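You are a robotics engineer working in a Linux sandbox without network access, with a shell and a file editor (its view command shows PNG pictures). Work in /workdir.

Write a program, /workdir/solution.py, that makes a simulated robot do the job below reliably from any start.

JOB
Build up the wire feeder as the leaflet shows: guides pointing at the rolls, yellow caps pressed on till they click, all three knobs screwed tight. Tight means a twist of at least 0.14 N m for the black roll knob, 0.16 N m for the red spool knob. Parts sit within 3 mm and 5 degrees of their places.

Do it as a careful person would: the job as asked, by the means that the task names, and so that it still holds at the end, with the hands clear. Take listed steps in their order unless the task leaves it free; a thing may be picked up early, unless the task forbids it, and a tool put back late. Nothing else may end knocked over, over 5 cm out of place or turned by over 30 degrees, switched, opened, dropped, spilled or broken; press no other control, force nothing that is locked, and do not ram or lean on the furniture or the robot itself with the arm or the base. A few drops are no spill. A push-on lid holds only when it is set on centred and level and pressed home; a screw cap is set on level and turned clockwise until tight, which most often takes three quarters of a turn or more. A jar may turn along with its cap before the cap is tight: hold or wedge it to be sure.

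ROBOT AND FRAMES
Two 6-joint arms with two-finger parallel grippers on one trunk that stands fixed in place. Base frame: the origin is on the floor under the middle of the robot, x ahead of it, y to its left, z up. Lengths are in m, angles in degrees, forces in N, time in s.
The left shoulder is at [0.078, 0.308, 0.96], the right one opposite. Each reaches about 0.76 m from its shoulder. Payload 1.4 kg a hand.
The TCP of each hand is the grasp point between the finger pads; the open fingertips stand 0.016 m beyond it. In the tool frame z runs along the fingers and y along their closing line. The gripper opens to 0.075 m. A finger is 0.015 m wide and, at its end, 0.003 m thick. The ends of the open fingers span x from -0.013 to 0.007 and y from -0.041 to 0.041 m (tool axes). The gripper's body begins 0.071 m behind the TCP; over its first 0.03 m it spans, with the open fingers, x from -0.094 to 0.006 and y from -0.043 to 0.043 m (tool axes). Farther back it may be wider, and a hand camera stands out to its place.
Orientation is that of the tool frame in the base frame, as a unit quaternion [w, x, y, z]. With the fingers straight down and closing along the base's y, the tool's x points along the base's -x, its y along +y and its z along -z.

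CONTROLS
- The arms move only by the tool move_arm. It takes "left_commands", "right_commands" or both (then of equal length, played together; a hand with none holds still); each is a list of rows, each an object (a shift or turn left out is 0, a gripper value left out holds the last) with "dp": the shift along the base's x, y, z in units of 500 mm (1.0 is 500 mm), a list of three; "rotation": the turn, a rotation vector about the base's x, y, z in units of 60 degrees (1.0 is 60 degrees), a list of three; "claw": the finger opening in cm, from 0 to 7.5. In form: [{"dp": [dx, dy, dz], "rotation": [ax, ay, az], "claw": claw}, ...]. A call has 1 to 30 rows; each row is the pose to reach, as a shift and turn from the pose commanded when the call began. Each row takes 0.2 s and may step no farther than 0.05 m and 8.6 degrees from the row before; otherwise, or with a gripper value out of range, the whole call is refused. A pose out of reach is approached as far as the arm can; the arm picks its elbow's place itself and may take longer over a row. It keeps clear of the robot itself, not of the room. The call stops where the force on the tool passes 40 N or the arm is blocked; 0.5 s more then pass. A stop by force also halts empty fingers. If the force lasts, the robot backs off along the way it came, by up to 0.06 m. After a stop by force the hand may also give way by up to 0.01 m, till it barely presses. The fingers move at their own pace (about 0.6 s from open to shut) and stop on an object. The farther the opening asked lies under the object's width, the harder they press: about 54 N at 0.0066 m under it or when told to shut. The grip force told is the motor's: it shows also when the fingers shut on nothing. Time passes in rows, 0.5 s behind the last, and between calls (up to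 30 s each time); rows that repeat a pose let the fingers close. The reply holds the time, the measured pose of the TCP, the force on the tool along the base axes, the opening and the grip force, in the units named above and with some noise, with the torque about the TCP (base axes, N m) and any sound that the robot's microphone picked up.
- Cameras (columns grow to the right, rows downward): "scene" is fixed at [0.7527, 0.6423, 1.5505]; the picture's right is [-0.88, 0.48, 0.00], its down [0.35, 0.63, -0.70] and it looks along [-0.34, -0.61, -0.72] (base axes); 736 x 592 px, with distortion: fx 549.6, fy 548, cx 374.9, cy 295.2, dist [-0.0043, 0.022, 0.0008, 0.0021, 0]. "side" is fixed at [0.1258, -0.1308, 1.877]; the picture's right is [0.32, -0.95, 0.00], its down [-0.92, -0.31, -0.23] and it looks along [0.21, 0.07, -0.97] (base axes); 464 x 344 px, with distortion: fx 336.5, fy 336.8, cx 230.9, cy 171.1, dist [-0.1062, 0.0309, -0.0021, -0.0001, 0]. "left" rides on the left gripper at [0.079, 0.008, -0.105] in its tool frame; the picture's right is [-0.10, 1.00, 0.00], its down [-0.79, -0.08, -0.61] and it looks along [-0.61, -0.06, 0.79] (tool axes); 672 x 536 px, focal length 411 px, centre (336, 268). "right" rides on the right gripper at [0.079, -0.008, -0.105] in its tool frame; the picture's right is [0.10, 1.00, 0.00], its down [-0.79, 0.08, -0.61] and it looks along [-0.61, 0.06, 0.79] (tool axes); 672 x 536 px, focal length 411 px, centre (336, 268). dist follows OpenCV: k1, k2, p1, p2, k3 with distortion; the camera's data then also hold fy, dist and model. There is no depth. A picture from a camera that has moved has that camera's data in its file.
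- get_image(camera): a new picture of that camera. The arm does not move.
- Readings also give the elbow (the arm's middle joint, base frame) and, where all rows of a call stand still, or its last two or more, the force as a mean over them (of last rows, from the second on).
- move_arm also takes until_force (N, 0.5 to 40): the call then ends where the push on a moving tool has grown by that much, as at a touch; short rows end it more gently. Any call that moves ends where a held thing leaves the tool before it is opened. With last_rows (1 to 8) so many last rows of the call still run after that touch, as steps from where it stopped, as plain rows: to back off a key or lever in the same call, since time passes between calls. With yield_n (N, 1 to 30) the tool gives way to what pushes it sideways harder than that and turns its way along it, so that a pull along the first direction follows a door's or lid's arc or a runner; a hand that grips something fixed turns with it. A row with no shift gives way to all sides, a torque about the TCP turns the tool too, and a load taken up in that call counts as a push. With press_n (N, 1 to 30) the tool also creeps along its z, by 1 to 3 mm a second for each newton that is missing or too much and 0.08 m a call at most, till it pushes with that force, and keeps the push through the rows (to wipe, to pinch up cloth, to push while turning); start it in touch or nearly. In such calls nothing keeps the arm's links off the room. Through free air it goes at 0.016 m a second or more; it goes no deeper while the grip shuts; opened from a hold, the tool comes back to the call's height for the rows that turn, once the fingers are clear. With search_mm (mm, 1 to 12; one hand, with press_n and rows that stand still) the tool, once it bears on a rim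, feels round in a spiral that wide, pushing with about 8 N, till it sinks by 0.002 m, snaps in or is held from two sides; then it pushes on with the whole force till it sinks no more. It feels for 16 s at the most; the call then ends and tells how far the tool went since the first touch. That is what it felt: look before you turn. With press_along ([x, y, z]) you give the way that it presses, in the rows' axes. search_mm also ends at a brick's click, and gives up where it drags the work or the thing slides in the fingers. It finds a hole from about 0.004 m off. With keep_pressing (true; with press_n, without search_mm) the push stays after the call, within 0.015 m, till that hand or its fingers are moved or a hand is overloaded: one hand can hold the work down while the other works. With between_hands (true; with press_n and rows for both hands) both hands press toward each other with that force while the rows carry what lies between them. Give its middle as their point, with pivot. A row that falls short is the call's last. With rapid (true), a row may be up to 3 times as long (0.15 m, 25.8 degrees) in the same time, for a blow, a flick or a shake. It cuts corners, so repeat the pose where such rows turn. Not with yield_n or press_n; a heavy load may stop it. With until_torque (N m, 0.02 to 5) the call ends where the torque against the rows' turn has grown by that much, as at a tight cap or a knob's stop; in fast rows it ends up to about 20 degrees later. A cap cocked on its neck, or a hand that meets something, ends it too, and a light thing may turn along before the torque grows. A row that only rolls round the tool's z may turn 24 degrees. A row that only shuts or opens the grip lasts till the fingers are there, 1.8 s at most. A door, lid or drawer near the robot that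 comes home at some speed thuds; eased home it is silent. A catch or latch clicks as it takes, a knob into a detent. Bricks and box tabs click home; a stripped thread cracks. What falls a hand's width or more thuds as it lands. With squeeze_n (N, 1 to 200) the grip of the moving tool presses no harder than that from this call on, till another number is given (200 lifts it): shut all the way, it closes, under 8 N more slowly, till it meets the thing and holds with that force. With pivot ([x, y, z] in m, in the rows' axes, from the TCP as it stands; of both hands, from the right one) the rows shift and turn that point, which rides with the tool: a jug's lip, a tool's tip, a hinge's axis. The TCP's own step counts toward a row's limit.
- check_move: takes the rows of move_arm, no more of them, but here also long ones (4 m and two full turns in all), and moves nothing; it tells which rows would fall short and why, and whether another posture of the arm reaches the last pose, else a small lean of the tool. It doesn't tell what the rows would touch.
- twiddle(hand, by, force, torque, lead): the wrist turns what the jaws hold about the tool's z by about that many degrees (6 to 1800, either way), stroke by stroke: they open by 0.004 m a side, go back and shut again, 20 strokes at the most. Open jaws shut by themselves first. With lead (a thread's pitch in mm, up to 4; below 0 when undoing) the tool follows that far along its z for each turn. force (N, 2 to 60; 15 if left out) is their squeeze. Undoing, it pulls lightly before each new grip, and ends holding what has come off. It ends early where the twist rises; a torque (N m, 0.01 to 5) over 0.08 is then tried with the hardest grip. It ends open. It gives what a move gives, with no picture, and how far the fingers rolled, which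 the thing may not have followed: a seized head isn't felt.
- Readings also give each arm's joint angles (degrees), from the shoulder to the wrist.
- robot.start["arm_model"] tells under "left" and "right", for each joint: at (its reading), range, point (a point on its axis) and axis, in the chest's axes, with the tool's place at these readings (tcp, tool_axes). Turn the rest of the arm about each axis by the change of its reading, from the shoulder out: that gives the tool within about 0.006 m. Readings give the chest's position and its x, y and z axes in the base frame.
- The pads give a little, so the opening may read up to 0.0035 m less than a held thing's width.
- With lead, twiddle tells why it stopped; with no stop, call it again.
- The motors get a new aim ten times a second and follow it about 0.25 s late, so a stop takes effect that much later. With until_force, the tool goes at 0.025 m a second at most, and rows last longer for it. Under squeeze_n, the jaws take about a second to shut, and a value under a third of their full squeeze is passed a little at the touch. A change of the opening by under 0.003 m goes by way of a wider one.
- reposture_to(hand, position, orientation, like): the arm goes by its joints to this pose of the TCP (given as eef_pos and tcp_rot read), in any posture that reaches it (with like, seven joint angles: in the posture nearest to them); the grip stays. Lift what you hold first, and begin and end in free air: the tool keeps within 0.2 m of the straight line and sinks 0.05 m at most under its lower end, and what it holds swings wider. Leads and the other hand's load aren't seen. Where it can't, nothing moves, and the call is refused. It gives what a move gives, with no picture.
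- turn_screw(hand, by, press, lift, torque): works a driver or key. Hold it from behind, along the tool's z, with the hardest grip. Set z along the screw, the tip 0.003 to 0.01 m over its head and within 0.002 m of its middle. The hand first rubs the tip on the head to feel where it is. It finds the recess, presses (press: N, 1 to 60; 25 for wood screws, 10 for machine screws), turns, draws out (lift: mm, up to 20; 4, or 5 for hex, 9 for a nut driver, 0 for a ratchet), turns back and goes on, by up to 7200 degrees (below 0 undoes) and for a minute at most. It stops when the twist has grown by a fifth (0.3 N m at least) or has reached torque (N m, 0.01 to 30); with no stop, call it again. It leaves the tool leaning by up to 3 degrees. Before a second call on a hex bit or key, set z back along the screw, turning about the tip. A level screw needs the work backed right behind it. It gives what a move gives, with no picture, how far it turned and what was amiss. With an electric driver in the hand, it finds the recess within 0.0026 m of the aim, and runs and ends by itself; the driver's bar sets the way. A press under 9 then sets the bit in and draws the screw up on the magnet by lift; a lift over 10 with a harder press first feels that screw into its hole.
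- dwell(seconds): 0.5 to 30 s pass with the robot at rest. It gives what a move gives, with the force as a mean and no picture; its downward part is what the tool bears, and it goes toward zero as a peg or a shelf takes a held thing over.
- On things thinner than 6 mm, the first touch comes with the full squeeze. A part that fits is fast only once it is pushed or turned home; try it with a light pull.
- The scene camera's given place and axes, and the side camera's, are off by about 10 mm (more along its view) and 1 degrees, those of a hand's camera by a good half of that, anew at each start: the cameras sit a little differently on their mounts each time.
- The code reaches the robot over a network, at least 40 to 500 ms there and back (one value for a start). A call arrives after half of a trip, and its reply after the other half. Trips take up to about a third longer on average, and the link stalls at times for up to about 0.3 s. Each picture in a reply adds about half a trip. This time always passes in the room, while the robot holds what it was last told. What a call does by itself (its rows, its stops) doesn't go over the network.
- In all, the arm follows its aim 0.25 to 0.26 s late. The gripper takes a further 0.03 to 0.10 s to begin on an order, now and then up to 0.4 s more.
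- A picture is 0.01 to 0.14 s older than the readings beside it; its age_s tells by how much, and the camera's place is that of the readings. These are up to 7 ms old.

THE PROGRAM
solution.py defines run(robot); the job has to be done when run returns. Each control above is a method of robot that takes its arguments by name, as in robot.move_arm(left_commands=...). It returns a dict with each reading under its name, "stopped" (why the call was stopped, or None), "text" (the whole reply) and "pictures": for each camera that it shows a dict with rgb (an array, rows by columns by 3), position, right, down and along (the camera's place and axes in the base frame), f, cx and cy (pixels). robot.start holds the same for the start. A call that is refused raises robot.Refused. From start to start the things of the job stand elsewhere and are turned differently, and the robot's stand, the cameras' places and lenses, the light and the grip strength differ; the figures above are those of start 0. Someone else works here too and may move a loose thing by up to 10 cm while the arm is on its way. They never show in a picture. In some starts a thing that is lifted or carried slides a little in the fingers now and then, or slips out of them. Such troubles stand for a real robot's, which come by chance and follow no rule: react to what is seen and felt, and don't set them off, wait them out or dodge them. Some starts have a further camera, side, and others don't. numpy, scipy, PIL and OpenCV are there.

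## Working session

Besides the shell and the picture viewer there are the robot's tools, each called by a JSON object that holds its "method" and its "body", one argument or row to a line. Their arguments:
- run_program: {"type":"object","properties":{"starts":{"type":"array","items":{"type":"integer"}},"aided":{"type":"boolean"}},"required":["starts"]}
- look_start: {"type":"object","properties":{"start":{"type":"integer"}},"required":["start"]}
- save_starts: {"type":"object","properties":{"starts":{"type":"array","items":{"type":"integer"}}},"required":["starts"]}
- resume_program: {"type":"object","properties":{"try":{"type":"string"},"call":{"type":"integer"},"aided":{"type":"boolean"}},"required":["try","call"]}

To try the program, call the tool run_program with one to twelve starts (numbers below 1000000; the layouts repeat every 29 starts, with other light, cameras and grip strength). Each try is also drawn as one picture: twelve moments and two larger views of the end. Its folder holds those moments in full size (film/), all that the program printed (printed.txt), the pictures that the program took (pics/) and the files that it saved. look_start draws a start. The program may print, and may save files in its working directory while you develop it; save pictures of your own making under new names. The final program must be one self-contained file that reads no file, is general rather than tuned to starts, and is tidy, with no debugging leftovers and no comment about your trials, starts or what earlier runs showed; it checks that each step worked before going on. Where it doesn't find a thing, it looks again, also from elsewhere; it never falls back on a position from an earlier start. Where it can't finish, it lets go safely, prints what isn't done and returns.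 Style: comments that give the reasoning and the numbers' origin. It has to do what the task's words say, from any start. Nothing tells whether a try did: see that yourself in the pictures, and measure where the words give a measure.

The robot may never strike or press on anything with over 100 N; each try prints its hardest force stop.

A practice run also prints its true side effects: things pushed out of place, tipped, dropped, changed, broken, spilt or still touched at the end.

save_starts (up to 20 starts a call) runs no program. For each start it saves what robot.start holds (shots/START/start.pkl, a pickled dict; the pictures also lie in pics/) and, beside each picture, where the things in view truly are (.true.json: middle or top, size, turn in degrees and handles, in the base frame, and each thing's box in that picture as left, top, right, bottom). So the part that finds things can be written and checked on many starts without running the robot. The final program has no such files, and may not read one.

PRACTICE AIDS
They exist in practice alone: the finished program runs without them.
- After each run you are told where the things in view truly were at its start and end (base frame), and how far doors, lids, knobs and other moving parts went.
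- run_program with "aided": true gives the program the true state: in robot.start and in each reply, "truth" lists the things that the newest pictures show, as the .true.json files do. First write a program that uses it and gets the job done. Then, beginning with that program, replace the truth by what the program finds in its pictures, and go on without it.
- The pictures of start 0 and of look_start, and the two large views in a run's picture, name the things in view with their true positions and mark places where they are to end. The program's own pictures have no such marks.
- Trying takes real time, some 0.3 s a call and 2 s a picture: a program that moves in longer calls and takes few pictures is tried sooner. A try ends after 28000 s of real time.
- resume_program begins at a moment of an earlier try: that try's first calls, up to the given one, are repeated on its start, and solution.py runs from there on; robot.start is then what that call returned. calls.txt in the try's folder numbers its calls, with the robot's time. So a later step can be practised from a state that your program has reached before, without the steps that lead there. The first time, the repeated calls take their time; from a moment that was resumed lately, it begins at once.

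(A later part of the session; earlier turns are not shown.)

```bash
cd /workdir; cat src/p6_plan.py
```

```text
# --------------------------------------------------------------------- planning

FINGERTIP = np.array([5, 0, 16.4]) * MM       # the corner that is lowest when the hand leans back


@lru_cache(None)
def hand_points(side, opening_mm):
    """Points on the hand in the tool frame: the fingers as seen, the body and the camera with 3 to 4 mm to spare."""
    def grid(*ranges):
        return np.array(list(itertools.product(*(np.linspace(*numbers) for numbers in ranges))))

    z = np.r_[16.4:-30:-3, -30:-71:-8]
    back, thick = (np.interp(-z, (-16.4, 11.4, 43, 71), sizes) for sizes in ((-9, -30, -58, -82), (3, 7.6, 20.6, 30)))
    outline = ((0, 0), (0, 0.5), (0, 1), (0.25, 0.8), (0.5, 0.6), (0.75, 0.4), (1, 0.2), (0.5, 0))
    fingers = [np.c_[6.5 + a * (back - 6.5), sign * (opening_mm / 2 + b * thick), z]
               for a, b in outline for sign in (-1, 1)]
    body, motor = grid((-98, 10, 6), (-47, 47, 6), (-105, -67, 2)), grid((-128, 0, 5), (-50, 50, 5), (-205, -140, 2))
    camera = apply(camera_mount(side), grid((-13, 13, 4), (-13, 13, 4), (-33, 3, 4)) * MM)
    return np.vstack([np.vstack(fingers + [body, motor]) * MM, camera])


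def moving_points(arm, opening):
    """Points on the hand and on what it holds."""
    points = hand_points(arm.side, round(opening / MM))
    points = np.vstack([points[points[:, 2] > 15 * MM], points[::3]])
    if arm.load:
        corners = arm.load.shape.corners
        points = np.vstack([points, apply(arm.held, np.vstack([corners, corners * (0.5, 0.5, 1), (0, 0, 0)]))])
    return points


class Hold:
    """A grip on a part, given in degrees and mm.

    The hand leans back by `pitch`, its lowest corner is at `floor`, and the part's axis is 7 mm up the pads.
    """

    def __init__(self, heading, pitch, width, floor, x=0, y=0):
        z = floor + 7.4 * np.cos(pitch * DEG) + 6.4 * abs(np.sin(pitch * DEG))
        self.T = pose(leaning(heading * DEG, pitch), np.array([x, y, z]) * MM) @ shift(z=-9 * MM)
        self.heading, self.pitch, self.width = heading * DEG, pitch, width * MM

    def suits(self, T):
        """Whether, on a part at T, the hand comes from above and closes level."""
        return T[2] @ self.T[:, 2] < -0.4 and abs(T[2] @ self.T[:, 1]) < 0.2


@lru_cache(None)
def holds(kind, pitches=(*range(-180, 180, 5), 48, 52, 54, 57)):
    # The finer steps are where the camera nears the table and each degree adds 3 mm of reach.
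    return [Hold(heading, pitch, *sizes) for pitch in pitches
            for headings, *sizes in kind.holds for heading in headings]


def upright(T):
    return tilt_of(T) < 15 * DEG


def likelihood(part):
    """Ranks rival sightings of one thing: a part is likelier to stand upright."""
    return part.score + 0.1 * upright(part.T)


# A part goes HOME to its seat, ASIDE onto the table for another hold or hand, or is drawn NEARER.
# goal is its pose after the move. When it is drawn, hold is the pose of the tool that hooks it.
HOME, ASIDE, NEARER = range(3)
Move = namedtuple("Move", "cost way arm part hold goal")


class Bench:
    """What is known to stand where, and the ways in which the arms can handle it."""

    def __init__(self, calibration):
        self.calibration, self.leaflet = calibration, None
        self.loose, self.fitted = [], []
        self.random = np.random.default_rng(0)
        self.table_top = []     # places where a part was seen clearly and twice, so the table is sure to reach there

    @property
    def plate(self):
        return self.calibration.plate

    @property
    def table(self):
        return self.plate[2, 3] - PLATE_HEIGHT

    def seated(self, seat, height=None):
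        return self.plate @ pose(rz(seat.turn * DEG), np.r_[seat.xy, seat.foot if height is None else height] * MM)

    @property
    def missing(self):
        return [seat for seat in SEATS if seat not in self.fitted]

    def over_plate(self, place):
        return (np.abs(apply(inv(self.plate), place)[:2]) < (0.17, 0.08)).all()

    def outline(self):
        """As much of the table as is known to be there."""
        return cv2.convexHull(np.float32(np.vstack([apply(self.plate, PLATE.corners), *self.table_top])[:, :2]))

    def stock(self, kind):
        """The loose parts of a kind. A mark on the floor can look like one, but not twice in the same place."""
        return [part for part in self.loose if part.kind is kind
                and (part.confirmed or cv2.pointPolygonTest(self.outline(), part.middle[:2].tolist(), True) > -0.12)]

    def short_of(self, kind):
        return len(self.stock(kind)) < sum(seat.kind is kind for seat in self.missing)

    def fixed(self, but=None):
        """(shape, pose) of the plate and of all else that is no loose part."""
        things = [(PLATE, self.plate), (TRUNK, np.eye(4))]
        things += [(seat.kind.shape, self.seated(seat)) for seat in self.fitted if seat is not but]
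        return things + ([] if self.leaflet is None else [(LEAFLET, self.plate @ self.leaflet)])

    def things(self, but=None):
        return self.fixed() + [(part.kind.shape, part.T) for part in self.loose if part is not but]

    def forget(self, part):
        self.loose = [other for other in self.loose if other is not part]

    def in_the_way(self, eye, target):
        """How many things stand in or near the line of sight."""
        end = target + 0.025 * unit(eye - target)
        return sum(shape.hides(apply(inv(T), eye), apply(inv(T), [end]), 6 * MM)[0] for shape, T in self.things())

    def room(self, points, but=None, table=True):
        """How far these points stay from everything, up to 30 mm."""
        least = min(0.03, points[:, 2].min() - self.table) if table else 0.03
        for shape, T in self.things(but):
            near = points[norm(points - T[:3, 3]) < norm(shape.corners).max() + 0.03]
            if len(near):
                least = min(least, shape.distance(apply(inv(T), near)).min())
        return least

    def hand_room(self, arm, T, opening, but=None):
        """Room round the hand. The fingertips work close above flat faces, so they count as 5 mm higher."""
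        points = hand_points(arm.side, round(opening / MM))
        return self.room(apply(T, points) + np.outer(points[:, 2] > 0, (0, 0, 5 * MM)), but)

    def part_room(self, part, T):
        return self.room(apply(T, part.kind.shape.points[::4]), part, table=False)

    def effort(self, arm, T, width, but=None):
        """How awkward a pose is for an arm: stretched, twisted or cramped. Infinite if it can't be had."""
        q, spare = arm.nearest(T)
        if spare < 3 * MM or (q < LOWER + 2 * DEG).any() or (q > UPPER - 2 * DEG).any():
            return np.inf
        room = min(self.hand_room(arm, T, min(OPEN, width + gap), but) for gap in (0, 10 * MM))
        if room < 1.5 * MM:
            return np.inf
        return 3 * np.exp(-spare / 0.015) + 3 * np.exp(-room / (3 * MM)) + 0.25 * q[5] ** 2 + q[4] ** 2

    def ways_to_take(self, arm, part):
        """(effort, hold) for every way in which the arm can take the part."""
        def effort(hold):
            T = part.T @ hold.T
            # On their way down, the robot keeps the fingers off its beam as if they were wide open.
            passing = TRUNK.distance(apply(shift(z=0.07) @ T, [(0, -OPEN / 2, 0), (0, OPEN / 2, 0)]), 0.06).min()
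            # No part can be fitted with the hand leant forwards: that is only for fetching it from close by.
            forwards = upright(part.T) * max(0, -hold.pitch / 10)
            return self.effort(arm, T, hold.width, part) + 5 * np.exp(-passing / 0.01) + forwards

        ways = [(effort(hold), hold) for hold in holds(part.kind) if hold.suits(part.T)]
        return [way for way in ways if way[0] < np.inf]

    def ways_home(self, arms, seat):
        """For every arm and hold that can fit the part, the move with the easiest heading."""
        # The hand must get there from above, and with a knob it must be able to turn on clockwise.
        also = [shift(z=(seat.top - seat.foot + 8) * MM)]
        also += [shift(z=(seat.mouth - seat.foot) * MM) @ spin(-30 * DEG)] * (seat.kind in KNOBS)
        known, moves = {}, {}
        for arm, hold in itertools.product(arms, (hold for hold in holds(seat.kind) if 0 <= hold.pitch <= 50)):
            for turn in range(0, 360, seat.any_turn):
                goal = self.seated(seat) @ spin(turn * DEG)
                key = arm, *np.round((goal @ hold.T).ravel(), 4)
                if key not in known:
                    known[key] = self.effort(arm, goal @ hold.T, hold.width)
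                    if known[key] < np.inf:
                        known[key] = max(known[key], *(self.effort(arm, goal @ T @ hold.T, hold.width) for T in also))
                # The more the hand leans, the worse its camera judges the part's place.
                cost = known[key] + (hold.pitch / 26) ** 2
                if cost < (moves[arm, hold].cost if (arm, hold) in moves else np.inf):
                    moves[arm, hold] = Move(cost, HOME, arm, None, hold, goal)
        return moves

    def plan(self, arms, kind, ways_home, tried):
        """The best next move for a part of this kind. The more moves were `tried`, the more it differs from them."""
        def reluctance(arm, part, hold):
            stale = sum(0.5 + (old.hold.heading == hold.heading) for old in tried
                        if old.way != NEARER and old.arm is arm and norm(old.part.middle - part.middle) < 0.015)
            # What has fallen on the plate goes first: it may be in the way of its twin.
            return stale + 10 * any(self.over_plate(other.middle) for other in parts if other is not part)

        parts, whim = self.stock(kind), max(0, len(tried) - 1) / 2
        takes = [Move(effort + reluctance(arm, part, hold) + whim * self.random.random(), ASIDE, arm, part, hold, None)
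                 for part in parts for arm in arms for effort, hold in self.ways_to_take(arm, part)]
        moves = [home._replace(cost=take.cost + home.cost, part=take.part)
                 for take in takes if (home := ways_home.get((take.arm, take.hold)))]
        # Handling a part twice is reckoned as costly as fitting it with the hand leant by 40 degrees.
        worth = min((move.cost for move in moves), default=np.inf) - min(home.cost for home in ways_home.values())
        takes = [take._replace(cost=take.cost + 2.4) for take in takes if take.cost + 2.6 < worth]
        moves += self.ways_aside(sorted(takes, key=lambda take: take.cost)[:40], ways_home)
        if not moves:
            moves = [move for part in parts for arm in arms for move in self.ways_nearer(arm, part, whim)]
        return min(moves, key=lambda move: move.cost, default=None)

    def ways_aside(self, takes, ways_home):
        """A sample of the ways to set a part down: as upright as can be, and handy for an arm that can fit it."""
        outline, moves = self.outline(), []
        for n in range(4000 if takes else 0):
            take = takes[n % len(takes)]
            arm, part, hold = take.arm, take.part, take.hold
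            spot = np.r_[self.random.uniform(outline.min((0, 1)), outline.max((0, 1))), self.table]
            if cv2.pointPolygonTest(outline, spot[:2].tolist(), False) < 0:
                continue
            # The backs of the fingers limit the lean one way, the camera the other.
            R = leaning(arm.bearing(spot) + self.random.normal(0, 55 * DEG), np.clip(hold.pitch, -35, 65))
            R = R @ ry(-self.random.choice((0, 5, 10, 15, 20)) * DEG) if hold.pitch > 50 and not upright(part.T) else R
            goal = set_on(part.kind, R @ hold.T[:3, :3].T, spot)
            room = self.part_room(part, goal)
            cost = self.effort(arm, goal @ hold.T, hold.width, part) if room > 0.012 else np.inf
            if cost < np.inf:
                rest = settled(part.kind, goal)
                cost += norm(spot - part.middle) + (tilt_of(goal) + tilt_of(rest)) / (20 * DEG) + (0.03 - room) / 0.03
                cost += (self.cost_from(part, rest, ways_home) if upright(rest)
                         else self.cost_of_righting(arm, part, rest))
                moves.append(take._replace(cost=take.cost + cost, goal=goal))
        return moves

    def cost_of_righting(self, arm, part, place):
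        """The cost of a further move that stands a lying part up, or lays down one that is on its head."""
        pitches = (-40, 60, 75) if tilt_of(place) < 110 * DEG else (-125, 145)
        return 8 + min([10] + [self.effort(arm, place @ hold.T, hold.width, part) for hold in holds(part.kind, pitches)
                               if hold.suits(place)])

    def cost_from(self, part, place, ways_home):
        """The cost of fitting a part from a place; where no hold allows that, a guess that guides it nearer."""
        def guess(home):
            skew = wrap(yaw_of(place) + home.hold.heading - home.arm.bearing(place[:3, 3]))
            reach = 0.485 + 0.004 * home.hold.pitch * np.cos(skew)      # at table height, from the kinematics
            return home.cost + 0.5 * skew ** 2 + max(0, norm((place[:3, 3] - BASE[home.arm.side])[:2]) - reach) / 0.02

        likely = sorted(ways_home.values(), key=guess)[:3]
        return min(guess(likely[0]) + 5, *(home.cost + self.effort(home.arm, place @ home.hold.T, home.hold.width, part)
                                           for home in likely))

    def ways_nearer(self, arm, part, whim):
        """Ways to rake in a part that no hold reaches.

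        Rolled so that its camera clears the table, the hand can lean much farther. Its shut
        fingertips hook behind the part's top or, failing that, into the hollow in its middle.
        """
        corners = apply(part.T, part.kind.shape.corners) - part.middle
        top = corners[corners[:, 2] > corners[:, 2].max() - 4 * MM]
        for turn in (0, -20, 20):
            heading = arm.bearing(part.middle) + turn * DEG
            out = rz(heading)[:, 0]
            free = list(itertools.takewhile(lambda way: self.part_room(part, shift(*-way * out) @ part.T) > 6 * MM,
                                            np.arange(20, 81, 10) * MM))
            hooks = [(0, (top @ out).max() + 7 * MM)] + [(2, hollow * MM) for hollow in HOLLOWS.get(part.kind, ())]
            pitches, rolls = range(25, 74, 3), (0, -45, 45, -65, 65, -90, 90)
            for (cost, beyond), pitch, roll in itertools.product(hooks, pitches, rolls):
                R = leaning(heading, pitch) @ rz(roll * DEG)
                T = pose(R, part.middle + beyond * out + (0, 0, top[:, 2].max() - 4 * MM) - R @ FINGERTIP)
                cost += self.effort(arm, T, 0, part) + pitch / 10 + whim * self.random.random()
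                for way in free[::-1] if cost < np.inf else ():
                    if all(self.effort(arm, shift(*-s * out) @ T, 0, part) < np.inf for s in free if s <= way):
                        yield Move(cost - way / 0.02, NEARER, arm, part, T, shift(*-way * out) @ part.T)
                        break

    def headroom(self, points, T):
        """How far a hand at T must rise to be 15 mm clear of everything, as a fast move needs."""
        rises = np.arange(0, 61, 5) * MM
        return rises[np.argmax([min(self.room(apply(T, points) + (0, 0, rise)), 15 * MM) for rise in rises])]

    def route(self, arm, goal, points):
        """Joint postures that lead to the goal: as directly as is safe, else up, in, across and down."""
        ends = [arm.tool, arm.tool_at(goal)]
        end_room = [self.room(apply(T, points)) for T in ends]
        best = -np.inf, None
        for level, back in ((0, 0), (0.03, 0), (0.07, 0), (0.11, 0), (0.14, 0), (0.14, 0.05), (0.16, 0.12), (0.2, 0.2)):
            legs = []
            for q, T in zip((arm.joints, goal), ends):
                reach = norm((T[:3, 3] - BASE[arm.side])[:2])
                beside_beam = reach < 0.2 and T[2, 3] < 0.9     # the hand leaves such a place slanting outwards
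                rise = max(0.06 * beside_beam, self.table + level - apply(T, points)[:, 2].min())
                inwards = rz(q[0]) @ (-np.clip(reach - 0.35, 0, back), 0, 0)
                up = rz(q[0]) @ (0.7 * beside_beam, 0, 1)
                steps = [z * up for z in np.linspace(0, rise, int(np.ceil(rise / 0.03)) + 1)[1:]]
                steps += [inwards + (0, 0, rise)] if inwards.any() else []
                legs.append([q] + [arm.towards(shift(*step) @ T) for step in steps])
            path, margin = legs[0] + legs[1][::-1], np.inf
            for a, b in zip(path, path[1:]):
                for q in np.linspace(a, b, int(np.abs(b - a).max() / (2 * DEG)) + 2)[1:]:
                    # Keep 20 mm off everything, and less only as the way nears its ends.
                    T = arm.tool_at(q)
                    wanted = min(0.02, *(room - 2 * MM + 0.5 * norm((T - end)[:2, 3])
                                         for room, end in zip(end_room, ends)))
                    margin = min(margin, self.room(apply(T, points)) - wanted)
            if margin > 0:
                return path
            best = max(best, (margin, path), key=lambda way: way[0])
        trace("tight route", best[0] / MM)
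        return best[1]
```

```bash
cd /workdir; sed -n 284,455p src/p7_job.py
```

```text
            self.last_seen = bench.seated(seat)[:3, 3]
            try:
                self.search(seat)
            finally:
                if not any(part.kind is seat.kind for part in bench.loose):
                    bench.fitted.append(seat)

    def check_load(self, arm):
        """Measures how the part sits in the hand and, where the plate shows, where the hand is."""
        def matched(poses, radius, doubt):
            fit = match_part(pic, kind, [inv(arm.mount) @ T for T in poses], radius, doubt)
            if kind is not SPOOL:       # which from the side shows more of its wire than of its colour
                fit.score *= min(1, filling(pic, kind, fit.view) / kind.filled) ** 2
            return fit

        def merit(fit):
            """The best of many guesses scores a little more by chance, and the more so the farther off it may be."""
            return fit.score - 0.08 - 0.15 * tilt_of(inv(arm.held) @ arm.mount @ fit.view)

        pic, kind = arm.look(), arm.load
        fit = matched([arm.held], 2 * MM, spread(1.5, 1.5, 0.7, 2))
        if fit.score < 0.6:
            # It may have slid or swivelled between the pads, or have lain otherwise than it seemed.
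            pivots = np.array([0, 0, 9 * MM]), apply(arm.held, kind.middle)
            swivels = [[pose(ry(a * DEG), pivot) @ shift(*-pivot) @ arm.held for a in range(first, first + 30, 6)]
                       for pivot in pivots for first in range(-102, 102, 30)]
            wider = max((matched(poses, 10 * MM, spread(5, 5, 4, 4)) for poses in swivels), key=merit)
            if merit(wider) > fit.score:
                fit = wider
        trace("held", fit.score, untwist(inv(arm.held) @ arm.mount @ fit.view) * U)
        if fit.score < 0.45:
            raise Setback("the part is not seen in the hand")
        arm.held = arm.mount @ fit.view
        self.align(arm, pic)

    def align(self, arm, pic):
        """Corrects the hand's pose by the plate as this picture shows it."""
        things = self.bench.fixed()[1:] + ([(arm.load.shape, arm.part)] if arm.load else [])
        pic.in_front[1:] = [(shape, inv(pic.T) @ T) for shape, T in things]
        fit = Fit(pic, PLATE, inv(pic.T) @ self.bench.plate, spread(1.5, 1.5, 0.2, 0.2), (5, 3, 1.5, 0.8))
        trace("align", fit.score, fit.count, (self.bench.plate @ inv(fit.view) @ inv(arm.mount) - arm.tool)[:3, 3] / MM)
        if fit.count > 30 and fit.score > (0.6 if fit.count > 60 else 0.8):
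            arm.correction = self.bench.plate @ inv(pic.T @ fit.view) @ arm.correction
            pic.T = self.bench.plate @ inv(fit.view)

    # ---- handling

    def widest_opening(self, arm, T, width, but=None):
        """The opening that leaves the fingers most room on both of their sides."""
        gaps = [gap for gap in np.arange(8, 2, -1) * MM if width + 2 * gap <= OPEN + MM]
        return width + 2 * max(gaps, key=lambda gap: min(gap, self.bench.hand_room(arm, T, width + 2 * gap, but) + MM))

    def look_closely(self, arm, part):
        """The part as seen from the hand just above it; None if it is gone or lies otherwise.

        Where it can't be made out from there, the hand looks from elsewhere and comes back.
        """
        kind, posture, claw = part.kind, arm.joints, arm.claw
        astray = not upright(part.T) or part.T[2, 3] > self.bench.table + 0.02
        for n, (_, pic) in enumerate(itertools.chain([(arm, arm.look())], self.views_of(part.middle, 2, [arm]))):
            for new in self.take_stock(pic, kind if astray or n else None, part):
                if new.kind is kind and norm(new.middle - part.middle) < 15 * MM:
                    turn = yaw_of(inv(part.T) @ new.T)
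                    new.T = new.T @ spin(wrap(turn, kind.period * DEG) - turn)
                    trace("close", n, new.score, untwist(inv(part.T) @ new.T) * U)
                    if norm(untwist(inv(part.T) @ new.T)[3:]) > 15 * DEG:
                        return None
                    if n:
                        self.travel(arm, posture, claw)
                    return new
            if part not in self.bench.loose:
                break
        self.bench.forget(part)
        return None

    def pick(self, arm, part, hold):
        """Takes a part up. False if a look from close by calls for another plan."""
        kind, T = part.kind, part.T @ hold.T
        rise = apply(part.T, kind.shape.corners)[:, 2].max() + 16 * MM - apply(T, FINGERTIP)[2]
        self.travel(arm, arm.towards(shift(z=rise) @ T), self.widest_opening(arm, T, hold.width, part))
        part = self.look_closely(arm, part)
        if part is None:
            return False
        T = part.T @ hold.T
        if arm.solve(T, 0) is None or self.bench.hand_room(arm, T, arm.opening, part) < 0:
            return False
        self.reach_down(arm, T)
        arm.shut()
        trace("shut", arm.opening / MM, hold.width / MM, untwist(inv(T) @ arm.tool) * U)
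        self.bench.forget(part)
        self.check_width(arm, hold)
        # The jaws centre the part and square it to themselves.
        x, _, z, _, swivel, _ = untwist(inv(arm.tool) @ T)
        arm.load, arm.held, arm.width = kind, twist([x, 0, z, 0, swivel, 0]) @ inv(hold.T), arm.opening
        self.lift(arm)
        return True

    def lift(self, arm):
        """Draws the held part straight up off the table, or off any pin that it may be on."""
        def caught(rise):
            return PLATE.distance(apply(inv(self.bench.plate) @ shift(z=rise) @ arm.part, foot)).min() < 8 * MM

        foot = np.array([(0, 0, 0)] + [(x, 0, 0) for x in (-0.02, 0.02) if arm.load is LEVER])
        T = shift(z=next(rise for rise in itertools.count(20 * MM, 5 * MM) if not caught(rise))) @ arm.tool
        for more in (0, 10 * MM, 20 * MM):      # the stretched arm sags under the spool
            arm.go(shift(z=more) @ T)
            self.check_grip(arm)
            if arm.tool[2, 3] > T[2, 3] - 12 * MM:
                return
        raise Setback("the part does not come up")

    @staticmethod
    def check_width(arm, hold):
        # The pads give, so the opening reads up to 3.5 mm under the part's width.
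        if not -5.5 * MM < arm.opening - hold.width < 2.5 * MM:
            raise Setback("the fingers did not close on the part")

    @staticmethod
    def check_grip(arm):
        if arm.load and arm.opening < arm.width - 5 * MM:
            raise Setback("the part has left the fingers")

    def let_go(self, arm):
        """Opens the fingers and draws them up clear of the part."""
        rise = arm.load.height if arm.load else 0.025
        if arm.load:
            self.last_seen, arm.load = arm.part[:3, 3], None
        arm.send([arm.joints])      # without its leads the arm doesn't spring aside when it is freed
        arm.open(self.widest_opening(arm, arm.tool, min(arm.opening + MM, 65 * MM)))
        arm.go(shift(z=rise + 5 * MM) @ arm.tool, dwell=2)

    def set_down(self, arm, goal):
        self.travel(arm, arm.towards(shift(z=15 * MM) @ goal @ inv(arm.held)))
        arm.go(shift(z=-4 * MM) @ goal @ inv(arm.held), 3 * MM)
        kind = arm.load
        self.let_go(arm)
        self.bench.loose.append(Sighting(0.5, kind, settled(kind, goal), 1.0))
        self.look_closely(arm, self.bench.loose[-1])

    def rake(self, move):
        """Hooks the shut fingertips over an edge of the part and draws it nearer."""
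        arm, way = move.arm, (move.goal - move.part.T)[:3, 3]
        self.travel(arm, arm.towards(shift(z=25 * MM) @ move.hold), 0)
        part = self.look_closely(arm, move.part)
        if part is None:
            return
        T = shift(*(part.middle - move.part.middle)) @ move.hold
        self.settle(arm, arm.tool_at(arm.towards(shift(z=14 * MM) @ T)), 3 * MM)
        arm.go(T, 4 * MM)
        trace("hooked", (arm.tool - T)[:3, 3] / MM)
        # The first 15 mm take up the slack and the arm's give. 4 N keep the fingertips from riding over the edge.
        pull = way + 15 * MM * unit(way)
        arm.follow([arm.towards(shift(*pull * share) @ T) for share in eased(norm(pull) / (6 * MM))], force=4)
        trace("raked", (arm.tool - T)[:3, 3] / MM, pull / MM)
        arm.send([arm.joints])
        arm.go(shift(*(-10 * MM * unit(way))[:2], T[2, 3] + 30 * MM - arm.tool[2, 3]) @ arm.tool)
        self.bench.forget(part)
        self.take_stock(arm.look())

    # ---- fitting

    def line_up(self, arm, seat, goal):
        """Brings the part over its seat and pecks till it drops into the mouth."""
        def peck(aim, stray=(0, 0)):
            nonlocal lead
            heading, place = yaw_of(arm.part if seat.any_turn < 90 else goal), aim + (*stray, 0)
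            arm.peck(pose(rz(heading), place + lead * outwards))
            self.check_grip(arm)
            if depth(aim) < 1.5 * MM:       # a heavy part falls short each time, so half the shortfall is made up
                lead = np.clip(lead + (place - arm.part[:3, 3]) @ outwards / 2, -MM, 4 * MM)
            trace("peck", arm, shift(*aim) @ spin(heading), np.array(stray) / MM)
```

```bash
cd /workdir; cat src/p4_vision.py; cat src/p3_models.py
```

```text
# ----------------------------------------------------------------------- vision
# `view` always is the pose of a shape in the frame of the camera.

def tints(rgb):
    """The log ratios red/green and blue/green of each pixel, which shadows leave alone."""
    log = np.log(cv2.GaussianBlur(rgb, (0, 0), 0.8) + 8)
    return log[..., ::2] - log[..., 1:2]


def white_balance(rgb):
    """Gains that undo a camera's colour cast. In a wide view, grey things are the least green of all that is pale."""
    pale = tints(rgb).reshape(-1, 2)
    pale = pale[norm(pale - np.median(pale, 0)) < 0.3]
    red, blue = np.median(pale[pale.sum(1) >= np.percentile(pale.sum(1), 70)], 0)
    return np.exp(np.float32([-red, 0, -blue]))


class Picture:
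    """An undistorted picture; T is the camera's pose in the base frame."""

    def __init__(self, data, balance=None):
        self.rgb, self.f = np.ascontiguousarray(data["rgb"]), data["f"]
        # Pixel centres are at whole numbers here and at halves in the camera's data.
        self.centre = np.array([data["cx"], data["cy"]]) - 0.5
        self.size = np.array(self.rgb.shape[1::-1])
        if "dist" in data:
            given, square = (np.array([[self.f, 0, self.centre[0]], [0, fy, self.centre[1]], [0, 0, 1]])
                             for fy in (data["fy"], self.f))
            self.rgb = cv2.undistort(self.rgb, given, np.array(data["dist"]), None, square)
        axes = np.array([data["right"], data["down"], data["along"]]).T
        self.T = pose(Rotation.from_matrix(axes).as_matrix(), data["position"])
        self.smooth = cv2.GaussianBlur(self.rgb.astype(np.float32), (0, 0), 0.7)
        self.balance = white_balance(self.smooth) if balance is None else balance
        self.gradient = [cv2.Scharr(self.smooth, -1, *order) / 32 for order in ((1, 0), (0, 1))]
        self.in_front = []      # (shape, view) of known things that may hide others
        self.maps = {}

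    def pixels(self, points):
        return points[..., :2] / np.maximum(points[..., 2:], MM) * self.f + self.centre

    def inside(self, uv, border=3):
        return ((uv > border) & (uv < self.size - 1 - border)).all(-1)

    def rays(self, uv):
        xy = (np.asarray(uv) - self.centre) / self.f
        return np.concatenate([xy, np.ones_like(xy[..., :1])], -1)

    def on_level(self, uv, z):
        """Where the rays through these pixels meet the level plane at height z."""
        rays = self.rays(uv) @ self.T[:3, :3].T
        return self.T[:3, 3] + rays * (z - self.T[2, 3]) / np.minimum(rays[..., 2:], -0.01)

    def edges_across(self, uv, normals, reach):
        """Offsets and weights of the four clearest edges along each normal."""
        steps = np.arange(-reach, reach + 1.0)
        grid = (uv[:, None] + steps[:, None] * normals[:, None]).astype(np.float32)
        gx, gy = (cv2.remap(g, grid, None, cv2.INTER_CUBIC) for g in self.gradient)
        nx, ny = normals[:, 0, None, None], normals[:, 1, None, None]
        across, along = norm(gx * nx + gy * ny), norm(gy * nx - gx * ny)
        a, b, c = across[:, :-2], across[:, 1:-1], across[:, 2:]
        # An edge counts only as far as it runs the way of the model's edge.
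        strength = np.where((b > a) & (b >= c), np.maximum(b - 1.5 * along[:, 1:-1], 0), 0)
        offset = steps[1:-1] + 0.5 * (a - c) / np.minimum(a - 2 * b + c, -1e-6)
        best = np.argsort(-strength, 1)[:, :4]
        strength, offset = (np.take_along_axis(v, best, 1) for v in (strength, offset))
        # Three grey levels a pixel is just clear of the cameras' grain.
        weight = strength ** 2 / (strength ** 2 + 9) * np.sqrt(strength / (strength[:, :1] + 1e-6))
        return np.clip(offset, -reach, reach), weight

    def edge_maps(self, shrink):
        """For eight directions, how much each pixel stands out as an edge of that direction."""
        if shrink not in self.maps:
            small = cv2.resize(self.smooth, None, fx=1 / shrink, fy=1 / shrink, interpolation=cv2.INTER_AREA)
            gx, gy = (cv2.Scharr(small, -1, *order) / 32 for order in ((1, 0), (0, 1)))
            xx, xy, yy = (np.einsum("ijk,ijk->ij", *pair) for pair in ((gx, gx), (gx, gy), (gy, gy)))
            turns = np.arange(8, dtype=np.float32) * np.float32(np.pi / 8)
            across = [np.sqrt(np.abs(c * c * xx + 2 * c * s * xy + s * s * yy))
                      for c, s in zip(np.cos(turns), np.sin(turns))]
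            edges = [1 - 16 / (16 + np.maximum(across[k] - across[k - 4], 0) ** 2) for k in range(8)]
            self.maps[shrink] = np.array([cv2.GaussianBlur(e, (0, 0), 1.2) - cv2.blur(e, (17, 17)) / 2 for e in edges])
        return self.maps[shrink]

    @cached_property
    def colours(self):
        """The class of each pixel."""
        tint = tints(self.smooth * self.balance)
        # The table is the commonest pale green. Grey lies (0.15, 0.10) from it.
        counts, red, blue = np.histogram2d(*tint[::3, ::3].reshape(-1, 2).T, 15, [(-0.23, -0.08), (-0.19, -0.04)],
                                           weights=self.smooth[::3, ::3, 1].ravel() ** 2)
        i, j = np.unravel_index(cv2.blur(counts, (3, 3)).argmax(), counts.shape)
        tint = tint - (red[i:i + 2].mean(), blue[j:j + 2].mean())
        colours = np.where(norm(tint) < 0.08, TABLE, GREY)
        tint = tint - (0.15, 0.10)
        hue, vivid = np.arctan2(tint[..., 1], tint[..., 0]), norm(tint) > 0.4
        for colour, angle in ((GREEN, -146), (YELLOW, -76), (RED, -8), (BLUE, 138)):
            colours[vivid & (np.abs(wrap(hue - angle * DEG)) < 34 * DEG)] = colour
        return colours

    def silhouette(self, things):
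        """The pixels that these (shape, view) cover."""
        mask = np.zeros(self.size[::-1], np.uint8)
        for shape, view in things:
            for _, _, corners in shape.solids:
                points = apply(view, corners)
                ahead, behind = points[points[:, 2] > 0.01], points[points[:, 2] <= 0.01, None]
                if len(ahead):      # a solid is cut off 10 mm before the camera
                    cuts = ahead + (behind - ahead) * (ahead[:, 2:] - 0.01) / (ahead - behind)[..., 2:]
                    uv = self.pixels(np.vstack([ahead, *cuts]))
                    cv2.fillConvexPoly(mask, cv2.convexHull(np.round(uv).astype(np.int32)), 1)
        return mask


def edge_points(pic, shape, view):
    """Indices, pixels and normals of the shape's edge points that show in the picture."""
    i = shape.visible(inv(view)[:3, 3])
    points = apply(view, shape.points[i])
    i = i[(points[:, 2] > 0.03) & pic.inside(pic.pixels(points))]
    for other, other_view in pic.in_front:
        back = inv(other_view)
        i = i[~other.hides(back[:3, 3], apply(back @ view, shape.points[i]), 0.7 * MM)]
    points = apply(view, shape.points[i])
    uv = pic.pixels(points)
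    along = unit(pic.pixels(points + shape.along[i] @ view[:3, :3].T * 1e-4) - uv)
    return i, uv, np.c_[-along[:, 1], along[:, 0]]


class Fit:
    """Pulls a shape's edges onto those in the picture, from coarse to fine.

    `spread` is the uncertainty of the guess (shift and turn in the shape's frame),
    `blurs` the capture ranges in pixels. Gives view, its information matrix, and
    score: the share of the edge points that found an edge.
    """

    def __init__(self, pic, shape, guess, spread, blurs=(3, 1.5, 0.8)):
        self.view, self.information, self.score, self.count = guess, np.zeros((6, 6)), 0.0, 0
        prior = np.diag(1 / np.square(spread))
        for blur in blurs:
            i, uv, normals = edge_points(pic, shape, self.view)
            if len(i) < 12:
                return
            offsets, weights = pic.edges_across(uv, normals, int(2.5 * blur + 3))
            for _ in range(5):
                points = apply(self.view, shape.points[i])
                misses = offsets - ((pic.pixels(points) - uv) * normals).sum(1)[:, None]
                votes = weights * np.exp(-0.5 * (misses / blur) ** 2)
                total = votes.sum(1)
                miss, found = (votes * misses).sum(1) / (total + 1e-9), total / (total + 0.25)
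                pull = np.c_[normals, -(normals * points[:, :2]).sum(1) / points[:, 2]]
                pull = pull * pic.f / points[:, 2:] @ self.view[:3, :3]
                J = np.c_[pull, np.cross(shape.points[i], pull)]
                weighted = J.T * found / (1.5 * blur) ** 2
                step = np.linalg.solve(weighted @ J + prior,
                                       weighted @ miss - prior @ untwist(inv(guess) @ self.view))
                self.view = self.view @ twist(step)
        self.information, self.score, self.count = weighted @ J, found.mean() / 0.8, len(i)


def spread(across, up, tilt, turn):
    """Uncertainty of a pose, given in mm and degrees."""
    return np.array([across * MM, across * MM, up * MM, tilt * DEG, tilt * DEG, turn * DEG])


def slide(pic, shape, view, radius, normal):
    """Shifts a guess by up to `radius`, within the plane of that normal, to where its edges match best."""
    i, uv, normals = edge_points(pic, shape, view)
    if len(i) < 12:
        return 0.0, view
    middle = apply(view, shape.points[i].mean(0))
    shrink = 2 if pic.f / middle[2] * MM > 1.8 else 1
    reach, every = int(radius * pic.f / middle[2] / shrink) + 1, len(i) // 150 + 1
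    maps, steps = pic.edge_maps(shrink), np.arange(-reach, reach + 1)
    u, v = ((uv[::every] + 0.5) / shrink).astype(int).T[..., None, None]
    direction = np.round(np.arctan2(normals[::every, 1], normals[::every, 0]) * 8 / np.pi).astype(int) % 8
    match = maps[direction[:, None, None], np.clip(v + steps[:, None], 0, maps.shape[1] - 1),
                 np.clip(u + steps, 0, maps.shape[2] - 1)].mean(0)
    dv, du = np.unravel_index(match.argmax(), match.shape)
    ray = pic.rays(pic.pixels(middle) + shrink * steps[[du, dv]])
    return match.max(), shift(*(ray * (middle @ normal) / (ray @ normal) - middle)) @ view


def match_part(pic, kind, guesses, radius, doubt, ground=None):
    """The best fit of a part within `radius` of any of the guessed views. Without a ground, it is in the hand."""
    normal = np.array([0, 0, 1]) if ground is None else pic.T[2, :3]
    slid = sorted((slide(pic, kind.shape, view, radius, normal) for view in guesses), key=lambda s: -s[0])
    fits = []
    for _, view in slid:
        steps = [untwist(inv(fit.view) @ view) for fit in fits]
        if len(fits) < 5 and all(norm(s[:3]) > 2 * MM or norm(s[3:]) > doubt[3:].max() * 2 for s in steps):
            fits.append(Fit(pic, kind.shape, view, doubt))
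    fit = max(fits, key=lambda fit: fit.score if ground is None else judge(pic, kind, fit, ground))
    if kind.detailed and pic.f / fit.view[2, 3] * MM > 1.6:
        fit = max((Fit(pic, kind.detailed, fit.view @ spin(turn * DEG), doubt, (1.5, 1.2, 1, 0.8))
                   for turn in (range(-12, 13, 2) if kind is PINION else range(-4, 5, 2))), key=lambda fit: fit.score)
    return fit


def set_on(kind, R, place):
    """The pose of a part so turned, with its middle over the place and its lowest point level with it."""
    return pose(R, place - np.r_[(R @ kind.middle)[:2], (kind.shape.corners @ R[2]).min()])


@lru_cache(None)
def falls(kind):
    """The ways a part can have tipped over: onto each face of its hull above which its middle stays."""
    faces, turns = ConvexHull(kind.shape.corners).equations, {}
    for face in faces:
        foot = np.r_[kind.middle - (face @ np.r_[kind.middle, 1]) * face[:3], 1]
        tilt, side = np.arccos(np.clip(-face[2], -1, 1)), np.arctan2(face[1], face[0])
        # Rolls and spool are alike both ways up, and the guides are too slim to land on their heads.
        if (faces @ foot).max() < 1e-6 and 15 < tilt / DEG < (175 if kind in (ROLL, SPOOL, *GUIDES) else 181):
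            turns[round(tilt / (10 * DEG)), round(side / (90 * DEG)) % 4 * (kind.period >= 180)] = ry(tilt) @ rz(-side)
    return list(turns.values())


def resting(kind, place, tipped=False):
    """The poses in which a part can rest with its middle over this place."""
    turns = itertools.product(ANY, falls(kind)) if tipped else itertools.product(range(0, kind.period, 15), [np.eye(3)])
    return [set_on(kind, rz(heading * DEG) @ R, place) for heading, R in turns]


def settled(kind, T):
    """The pose in which a part comes to rest that is let go at T: it rolls on for as long as its middle sinks."""
    side, tilts = np.arctan2(-T[2, 1], -T[2, 0]), np.arange(0, 181, 5) * DEG
    downs = rz(side) @ (np.sin(tilts), 0 * tilts, -np.cos(tilts))
    heights, n = ((kind.shape.corners - kind.middle) @ downs).max(0), np.abs(tilts - tilt_of(T)).argmin()
    while heights[lower := min(max(n - 1, 0), min(n + 1, len(tilts) - 1), key=heights.item)] < heights[n]:
        n = lower
    place = np.r_[apply(T, kind.middle)[:2], apply(T, kind.shape.corners)[:, 2].min()]
    return set_on(kind, T[:3, :3] @ rz(side) @ ry(tilts[n] - tilt_of(T)) @ rz(-side), place)


class Sighting:
    """A loose part: how well it matched, its kind and pose, and how far off the camera was."""

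    def __init__(self, score, kind, T, distance):
        self.score, self.kind, self.T, self.range = score, kind, T, distance
        self.middle = apply(T, kind.middle)
        self.confirmed = False      # whether another picture has shown it there too


def filling(pic, kind, view):
    """The share of the part's outline that has its colour, as far as the fingers don't hide it."""
    inside = pic.silhouette([(kind.shape, view)]) > pic.silhouette(pic.in_front[:1])
    return (pic.colours[inside] == kind.colour).sum() / (inside.sum() + 1)


def judge(pic, kind, fit, ground):
    """A fit's score, lessened as far as the part's colour fails to fill its outline and end there."""
    free = pic.silhouette(pic.in_front) == 0
    outline = pic.silhouette([(kind.shape, fit.view)])
    band = int(4 * MM * pic.f / max(fit.view[2, 3], 0.05)) + 2
    near, far = (cv2.dilate(outline, np.ones((2 * r + 1, 2 * r + 1))) for r in (2, band))
    inside, around, own = (outline > 0) & free, (far > near) & free, pic.colours == kind.colour
    table = around & (pic.colours == TABLE)
    if (own & inside).sum() < 20 or not around.any():
        return 0.0
    if table.any():
        shade = np.log((np.median(pic.smooth[own & inside]) + 8) / (np.median(pic.smooth[table]) + 8))
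        if not kind.shade[0] < shade < kind.shade[1]:
            return 0.0
    shown = fit.count / len((kind.shape.visible(inv(fit.view)[:3, 3])))
    apart = 0.8 if kind.colour == ground else (1 - own[around].mean()) ** 2
    return fit.score * min(1, own[inside].mean() / kind.filled) * apart * min(1, 0.5 + shown)


def sight(pic, kind, poses, radius, ground=TABLE):
    """The part as it is best matched within `radius` of one of these poses, on a ground of that colour."""
    # On the plate it may lean on something.
    doubt = spread(4, 2, 0.5, 10) if ground == TABLE else spread(4, 4, 6, 10)
    fit = match_part(pic, kind, [inv(pic.T) @ T for T in poses], radius, doubt, ground)
    return Sighting(judge(pic, kind, fit, ground), kind, pic.T @ fit.view, norm(fit.view[:3, 3]))


def spot_parts(pic, kinds, z, within, tipped=False):
    """Parts of these kinds that rest at height z, at places for which `within` holds."""
    hidden = cv2.dilate(pic.silhouette(pic.in_front), np.ones((7, 7)))
    sightings = []
    for colour in {kind.colour for kind in kinds}:
        mask = ((pic.colours == colour) & (hidden == 0)).astype(np.uint8)
        mask = cv2.morphologyEx(mask, cv2.MORPH_OPEN, np.ones((2, 2)))
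        outlines, nesting = cv2.findContours(mask, cv2.RETR_CCOMP, cv2.CHAIN_APPROX_SIMPLE)
        for n, outline in enumerate(outlines):
            blob = cv2.moments(cv2.convexHull(outline))
            if blob["m00"] < 60 or nesting[0, n, 3] >= 0:
                continue
            uv, rivals = np.array([blob["m10"], blob["m01"]]) / blob["m00"], []
            for kind in (kind for kind in kinds if kind.colour == colour):
                place = pic.on_level(uv, z + kind.middle[2]) - kind.middle
                poses, sightline = resting(kind, place, tipped), pic.T[:3, 3] - place
                corners = pic.pixels(apply(inv(pic.T) @ poses[0], kind.shape.corners))
                area = cv2.contourArea(cv2.convexHull(np.float32(corners)))
                # A far or grazing view tells too little of where a thing is.
                clear = norm(sightline) < (0.75 if unit(sightline)[2] > np.sin(20 * DEG) else 0.25)
                if clear and within(place) and 0.35 * area < blob["m00"] < 2 * area:
                    rivals.append(sight(pic, kind, poses, 4 * MM + kind.radius / 3))
            for best in sorted(rivals, key=lambda part: part.score)[-1:]:
                # What the picture's border cuts off may be the corner of anything.
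                best.score *= 1 if pic.inside(outline, 1).all() else 0.76
                sightings.append(best)
    return sightings


def find_plate(pic, z):
    """Finds the plate by its three black sockets in a row and the black spool seat.

    z, the height of its top, need only be roughly right: the scale is fitted too.
    """
    log, grey = np.log(pic.smooth.mean(2) + 10), (pic.colours == GREY).astype(np.float32)
    size = int(0.045 * pic.f / (pic.T[2, 3] - z)) | 1
    darkness = cv2.GaussianBlur(cv2.morphologyEx(log, cv2.MORPH_BLACKHAT, np.ones((size, size))), (0, 0), size / 10)
    darkness *= cv2.blur(grey, (size, size)) ** 2
    peaks = (darkness == cv2.dilate(darkness, np.ones((size // 2, size // 2)))) & (darkness > 0.2)
    spots = pic.on_level(np.argwhere(peaks)[:, ::-1], z)
    dark = np.array([(*xy, 4) for xy in (*SOCKETS, SPINDLE)]) * MM
    bare = np.array([(x, y, 0) for x in (-145, -60, -35, 125, 150) for y in (-50, 55)]) * MM
    beside = np.array([(x, y, -42) for x in (-120, 0, 120) for y in (-115, 115)]
                      + [(x, 40, -42) for x in (-215, 215)]) * MM
    evidence = ((dark, 2 * np.minimum(darkness, 0.5)), (bare, grey - 2 * darkness), (beside, pic.colours == TABLE))
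    guesses = []
    for (a, b), (i, j) in itertools.product(itertools.permutations(spots[norm(spots[:, :2]) < 0.9], 2),
                                            ((0, 1), (0, 2), (1, 2))):
        scale = norm(dark[j] - dark[i]) / norm(b - a)
        if 0.8 < scale < 1.25:
            socket = pic.T[:3, 3] + scale * (a - pic.T[:3, 3])
            view = inv(pic.T) @ pose(rz(np.arctan2(*(b - a)[1::-1])), socket) @ shift(*-dark[i])
            total = 0
            for points, image in evidence:
                u, v = np.clip(np.round(pic.pixels(apply(view, points))), 0, pic.size - 1).astype(int).T
                total += image[v, u].mean()
            guesses.append((total, view))
    guesses.sort(key=lambda guess: -guess[0])
    fits = [Fit(pic, PLATE, view, spread(15, 20, 3, 3), (8, 6, 4, 3, 2, 1.2, 0.8)) for _, view in guesses[:5]]
    return max(fits, key=lambda fit: fit.score, default=None)


def find_leaflet(pic, plate):
    """Fits the outline of the leaflet, which stands on the table somewhere behind the plate."""
    views = [inv(pic.T) @ plate @ shift(x, 0.17, -PLATE_HEIGHT) @ spin(turn * DEG)
             for x in (-0.1, 0, 0.1) for turn in range(-30, 31, 2)]
    slid = sorted((slide(pic, LEAFLET, view, 0.07, pic.T[2, :3]) for view in views), key=lambda s: -s[0])
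    return max((Fit(pic, LEAFLET, view, spread(10, 1, 0.3, 2)) for _, view in slid[:8]),
               key=lambda fit: fit.score * np.sqrt(fit.count))


# ------------------------------------------------------- the feeder and its parts
# Sizes are in mm, measured by fitting these shapes to close-up pictures.
# Plate frame: origin in the middle of its top, x along the wire from the spool
# to the outlet, y from the pinion towards the pressure arms.
# Part frames: origin at the foot of the part, on the axis on which it is fitted.

DOWN = (0, 0, -1)
PLATE_HEIGHT = 42 * MM
SOCKETS = ((-23, -11.15), (55, -11.15), (133, -11.15))
SHAFT = (55, -44.5)
STUDS = ((19, -26.7), (91, -26.7))
ARM_SEATS = ((19, 22.3), (91, 22.3))
LONG_PINS = tuple((x - 20, y) for x, y in ARM_SEATS)
SPINDLE = (-108, 21.4)


def plate_shape():
    s = Shape(1.5).box(-170, 170, -80, 80, -42, -0.5, edges=False)
    s.box(-193, 193, -12, 12, -42, -35, edges=False)       # the two lugs that bolt it down
    s.loop(rect(-168, 168, -78, 78, 0), spacing=4)
    for x, y in itertools.product((-160, 160), (-70, 70)):
        s.loop(ring(3.3, 0.3, x, y, 16))
    for x, y in SOCKETS:
        s.box(x - 10.1, x + 10.1, y - 10.1, y + 10.1, 0, 7, creases=False)
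    s.box(SHAFT[0] - 3.75, SHAFT[0] + 3.75, SHAFT[1] - 3.75, SHAFT[1] + 3.75, 0, 15.4)
    posts = [(19.8, 0, 3, *SPINDLE, 64), (7.9, 3, 46.5, *SPINDLE, 32), (4.7, 46.5, 60.3, *SPINDLE, 24)]
    for stud, (x, y) in zip(STUDS, ARM_SEATS):
        posts += [(3.9, 0, 30, *stud, 24), (3.9, 0, 33.3, x - 20, y, 24), (3.9, 0, 15.4, x + 20, y, 24)]
    for post in posts:
        s.cylinder(*post, creases=False)
    return s.done()


def leaflet_shape(lean=30.8 * DEG):
    """An A3 sheet that leans back on its stand; origin in the middle of its lower edge."""
    y, z = 302.5 * np.sin(lean), 302.5 * np.cos(lean)
    s = Shape(6).solid(rect(-212, 212, 0, y + 2, 0), rect(-212, 212, y, y + 2, z), edges=False)
    outline = np.array([(-212, 0, 0), (212, 0, 0), (212, y, z), (-212, y, z)])
    return s.loop(outline, normal=(0, -np.cos(lean), np.sin(lean))).done()


def trunk_shape():
    """The beam that carries the arms, as large as check_move takes it, and their bases. In the base frame."""
    s = Shape()
    for y in range(-432, 432, 108):
        s.box(-60, 162, y, y + 108, 815, 895, edges=False)
    for x, y, _ in BASE.values():
        s.cylinder(50, 895, 1010, x / MM, y / MM, 12)
    return s.done()


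def finger_shape(opening):
    """The two fingers in the tool frame, with the outline that the hand's camera sees."""
    outline = np.array([(6.7, 20.6, -43.2), (6.5, 7.6, -11.4), (6.3, 2.7, 16.4),
                        (5.4, 0.05, 16.4), (-6.8, -0.3, 13.9), (-44.3, 1.7, -28.2)])
    s, half = Shape(), opening / MM / 2
    for sign in (-1, 1):
        points = (outline + (0, half, 0)) * (1, sign, 1)
        s.line(points if half > 20 else points[:4], normal=(1, 0, 0))
        sections = [rect(back, 6.5, *sorted((sign * half, sign * (half + thick))), z)
                    for back, thick, z in ((-82, 30, -71), (-30, 7.6, -11.4), (-6, 2.7, 16.4))]
        for low, high in zip(sections, sections[1:]):
            s.solid(low, high, edges=False)
    return s.done()


def guide_shape(*back):
    return Shape().box(-6.8, 6.8, -6.8, 6.8, 0.1, 31.8).nose(4.3, 1.1, 7, 19, 14).nose(*back, 14).done()


def arm_shape():
    s = Shape().box(-29, 29, -10, 10, 0, 24.4).box(-8, 8, -29.2, -10, 20.5, 24.4)
    s.cylinder(11, 9.1, 18.3, 0, -22).loop(ring(3.85, 24.8, 0, -22))
    return s.loop(ring(4.35, 24.4, -20, 0)).loop(ring(4.35, 24.4, 20, 0)).done()


def spool_shape():
    s = Shape(1.5).cylinder(50, 0, 3, n=96).cylinder(44, 3, 42, n=48).cylinder(50, 42, 45, n=96)
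    s.loop(ring(28.85, 45, n=64)).loop(ring(11.2, 45)).loop(ring(8.25, 45))
    for k, y in itertools.product(range(3), (-1.2, 1.2)):
        s.line(np.array([(12, y, 45), (28, y, 45)]) @ rz(k * 120 * DEG).T, spacing=0.7)
    return s.done()


def gear_shape(teeth, hub, height, hole, detailed):
    """Module 1. Teeth would trap a rough guess, so the first fit uses a plain disc."""
    r = teeth / 2
    s = Shape().cylinder(r + 0.3, 0, 7.9, edges=not detailed, creases=False)
    s.cylinder(hub, 8, height).loop(hole + (0, 0, height), spacing=0.5).loop(hole, normal=DOWN, spacing=0.5)
    if detailed:
        s.loop(toothed(teeth, r - 1.15, r + 1, 1.05, 0.45, 8), spacing=2)
    return s.done()


def star_knob_shape():
    s = Shape().cylinder(17.8, 0, 3).cylinder(16, 3, 19.7, edges=False)
    s.loop(ring(5.3, 19.8), spacing=0.5).loop(ring(5.3, 0), normal=DOWN)
    return s.loop(toothed(8, 14.1, 17.8, 3.7, 2, 19.8)).done()


class Kind:
    """A kind of part.

    colour: its class of pixels; filled: the least share of its outline that has it.
    shade: for a grey one, the range of its log brightness against the table's.
    period: the turn in degrees after which it looks the same (1: round).
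    holds: (headings of the hand, width, lowest place for the fingertips, x, y).
    """

    def __init__(self, name, shape, colour, period, holds, shade=(-9, 9), filled=0.8, detailed=None):
        self.name, self.shape, self.colour, self.period = name, shape, colour, period
        self.holds, self.shade, self.filled, self.detailed = holds, shade, filled, detailed
        self.height, self.radius = shape.corners[:, 2].max(), norm(shape.corners[:, :2]).max()
        self.middle = np.array([0, 0, self.height / 2])


TABLE, GREY, GREEN, YELLOW, RED, BLUE = range(6)
ANY = range(0, 360, 15)
GUIDE_HOLDS = [((0, 180), 14, 15, 0, 0), ((90, 270), 14, 22, 0, 0)]
PINION_SIZES = 36, 9.9, 20, rect(-4.3, 4.3, -4.3, 4.3, 0)
GEAR_SIZES = 44, 10.8, 19.1, ring(4.3, 0)

PLATE, LEAFLET, TRUNK = plate_shape(), leaflet_shape(), trunk_shape()
INLET = Kind("white inlet guide", guide_shape(5.4, 5.4, -7, -14), GREY, 360, GUIDE_HOLDS, (0, 9))
MIDDLE = Kind("green middle guide", guide_shape(4.3, 1.1, -7, -19), GREEN, 180, GUIDE_HOLDS)
OUTLET = Kind("brass outlet guide", guide_shape(5.4, 5.4, -7, -14), YELLOW, 360, GUIDE_HOLDS)
PINION = Kind("brass pinion", gear_shape(*PINION_SIZES, False), YELLOW, 90, [(ANY, 20, 10, 0, 0)],
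              detailed=gear_shape(*PINION_SIZES, True))
GEAR = Kind("grey drive gear", gear_shape(*GEAR_SIZES, False), GREY, 1, [(ANY, 22, 10, 0, 0)], (-0.8, 0.2),
            detailed=gear_shape(*GEAR_SIZES, True))
ROLL = Kind("steel feed roll", Shape().cylinder(15, 0, 12).loop(ring(11.3, 12)).done(), GREY, 1,
            [(ANY, 30, 2.5, 0, 0)], (-0.5, 9), filled=0.5)
KNOB = Kind("black roll knob", Shape().cylinder(12.7, 0, 21.5).loop(ring(4.3, 0), normal=DOWN).done(), GREY, 1,
            [(ANY, 26, 7, 0, 0)], (-9, -0.6))
LEVER = Kind("red pressure arm", arm_shape(), RED, 360,
             [((90, 270), 58, 11, 0, y) for y in (0, -5)] + [((0, 180), 20, 13, x, 0) for x in (-20, 20)])
CAP = Kind("yellow pivot cap", Shape().cylinder(7.9, 0, 13.8).solid(ring(7.9, 13.8), ring(6.1, 16.5), foot=False)
           .loop(ring(4.3, 0), normal=DOWN).done(), YELLOW, 1, [(ANY, 16, 3.5, 0, 0)])
# The spool is wider than the jaws: one finger takes its rim, the other the tube in its middle.
SPOOL = Kind("blue wire spool", spool_shape(), BLUE, 120,
             [((a + 90, a + 270), 61.2, 35, *(rz(a * DEG) @ (19.4, 0, 0))[:2]) for a in (0, 120, 240)], filled=0.5)
STAR_KNOB = Kind("red spool knob", star_knob_shape(), RED, 45, [(ANY, 35, 7, 0, 0)])
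GUIDES, KNOBS = (INLET, MIDDLE, OUTLET), (KNOB, STAR_KNOB)
WEIGHTS = {SPOOL: 2.2}      # N, from the sag of the arm; the other parts are too light to matter
HOLLOWS = {SPOOL: (-15,), STAR_KNOB: (4,), GEAR: (3,), ROLL: (0,)}      # where a fingertip dips in, beyond the axis
KINDS = INLET, MIDDLE, OUTLET, PINION, GEAR, ROLL, KNOB, LEVER, CAP, SPOOL, STAR_KNOB

# The leaflet's steps in their order. turn: the part's heading on the plate, which may differ by
# any multiple of `any_turn`. Heights: the part's foot when home, the mouth at which it must be
# lined up, and the top of whatever it has to pass on the way there.
Seat = namedtuple("Seat", "kind xy turn any_turn foot mouth top")
SEATS = [Seat(INLET, SOCKETS[0], 0, 360, 0, 7, 7), Seat(MIDDLE, SOCKETS[1], 0, 180, 0, 7, 7),
         Seat(OUTLET, SOCKETS[2], 180, 360, 0, 7, 7), Seat(PINION, SHAFT, 0, 90, 0, 16, 16),
         *(Seat(GEAR, xy, 0, 15, 0, 31, 31) for xy in STUDS),
         *(Seat(ROLL, xy, 0, 15, 8, 19.5, 31) for xy in STUDS),
         *(Seat(KNOB, xy, 0, 15, 20, 31, 31) for xy in STUDS),
         *(Seat(LEVER, xy, 0, 360, 0, 34, 34) for xy in ARM_SEATS),
         *(Seat(CAP, xy, 0, 15, 25.5, 34, 34) for xy in LONG_PINS),
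         Seat(SPOOL, SPINDLE, 0, 15, 3, 47, 60.3), Seat(STAR_KNOB, SPINDLE, 0, 15, 48, 61.3, 61.3)]
```

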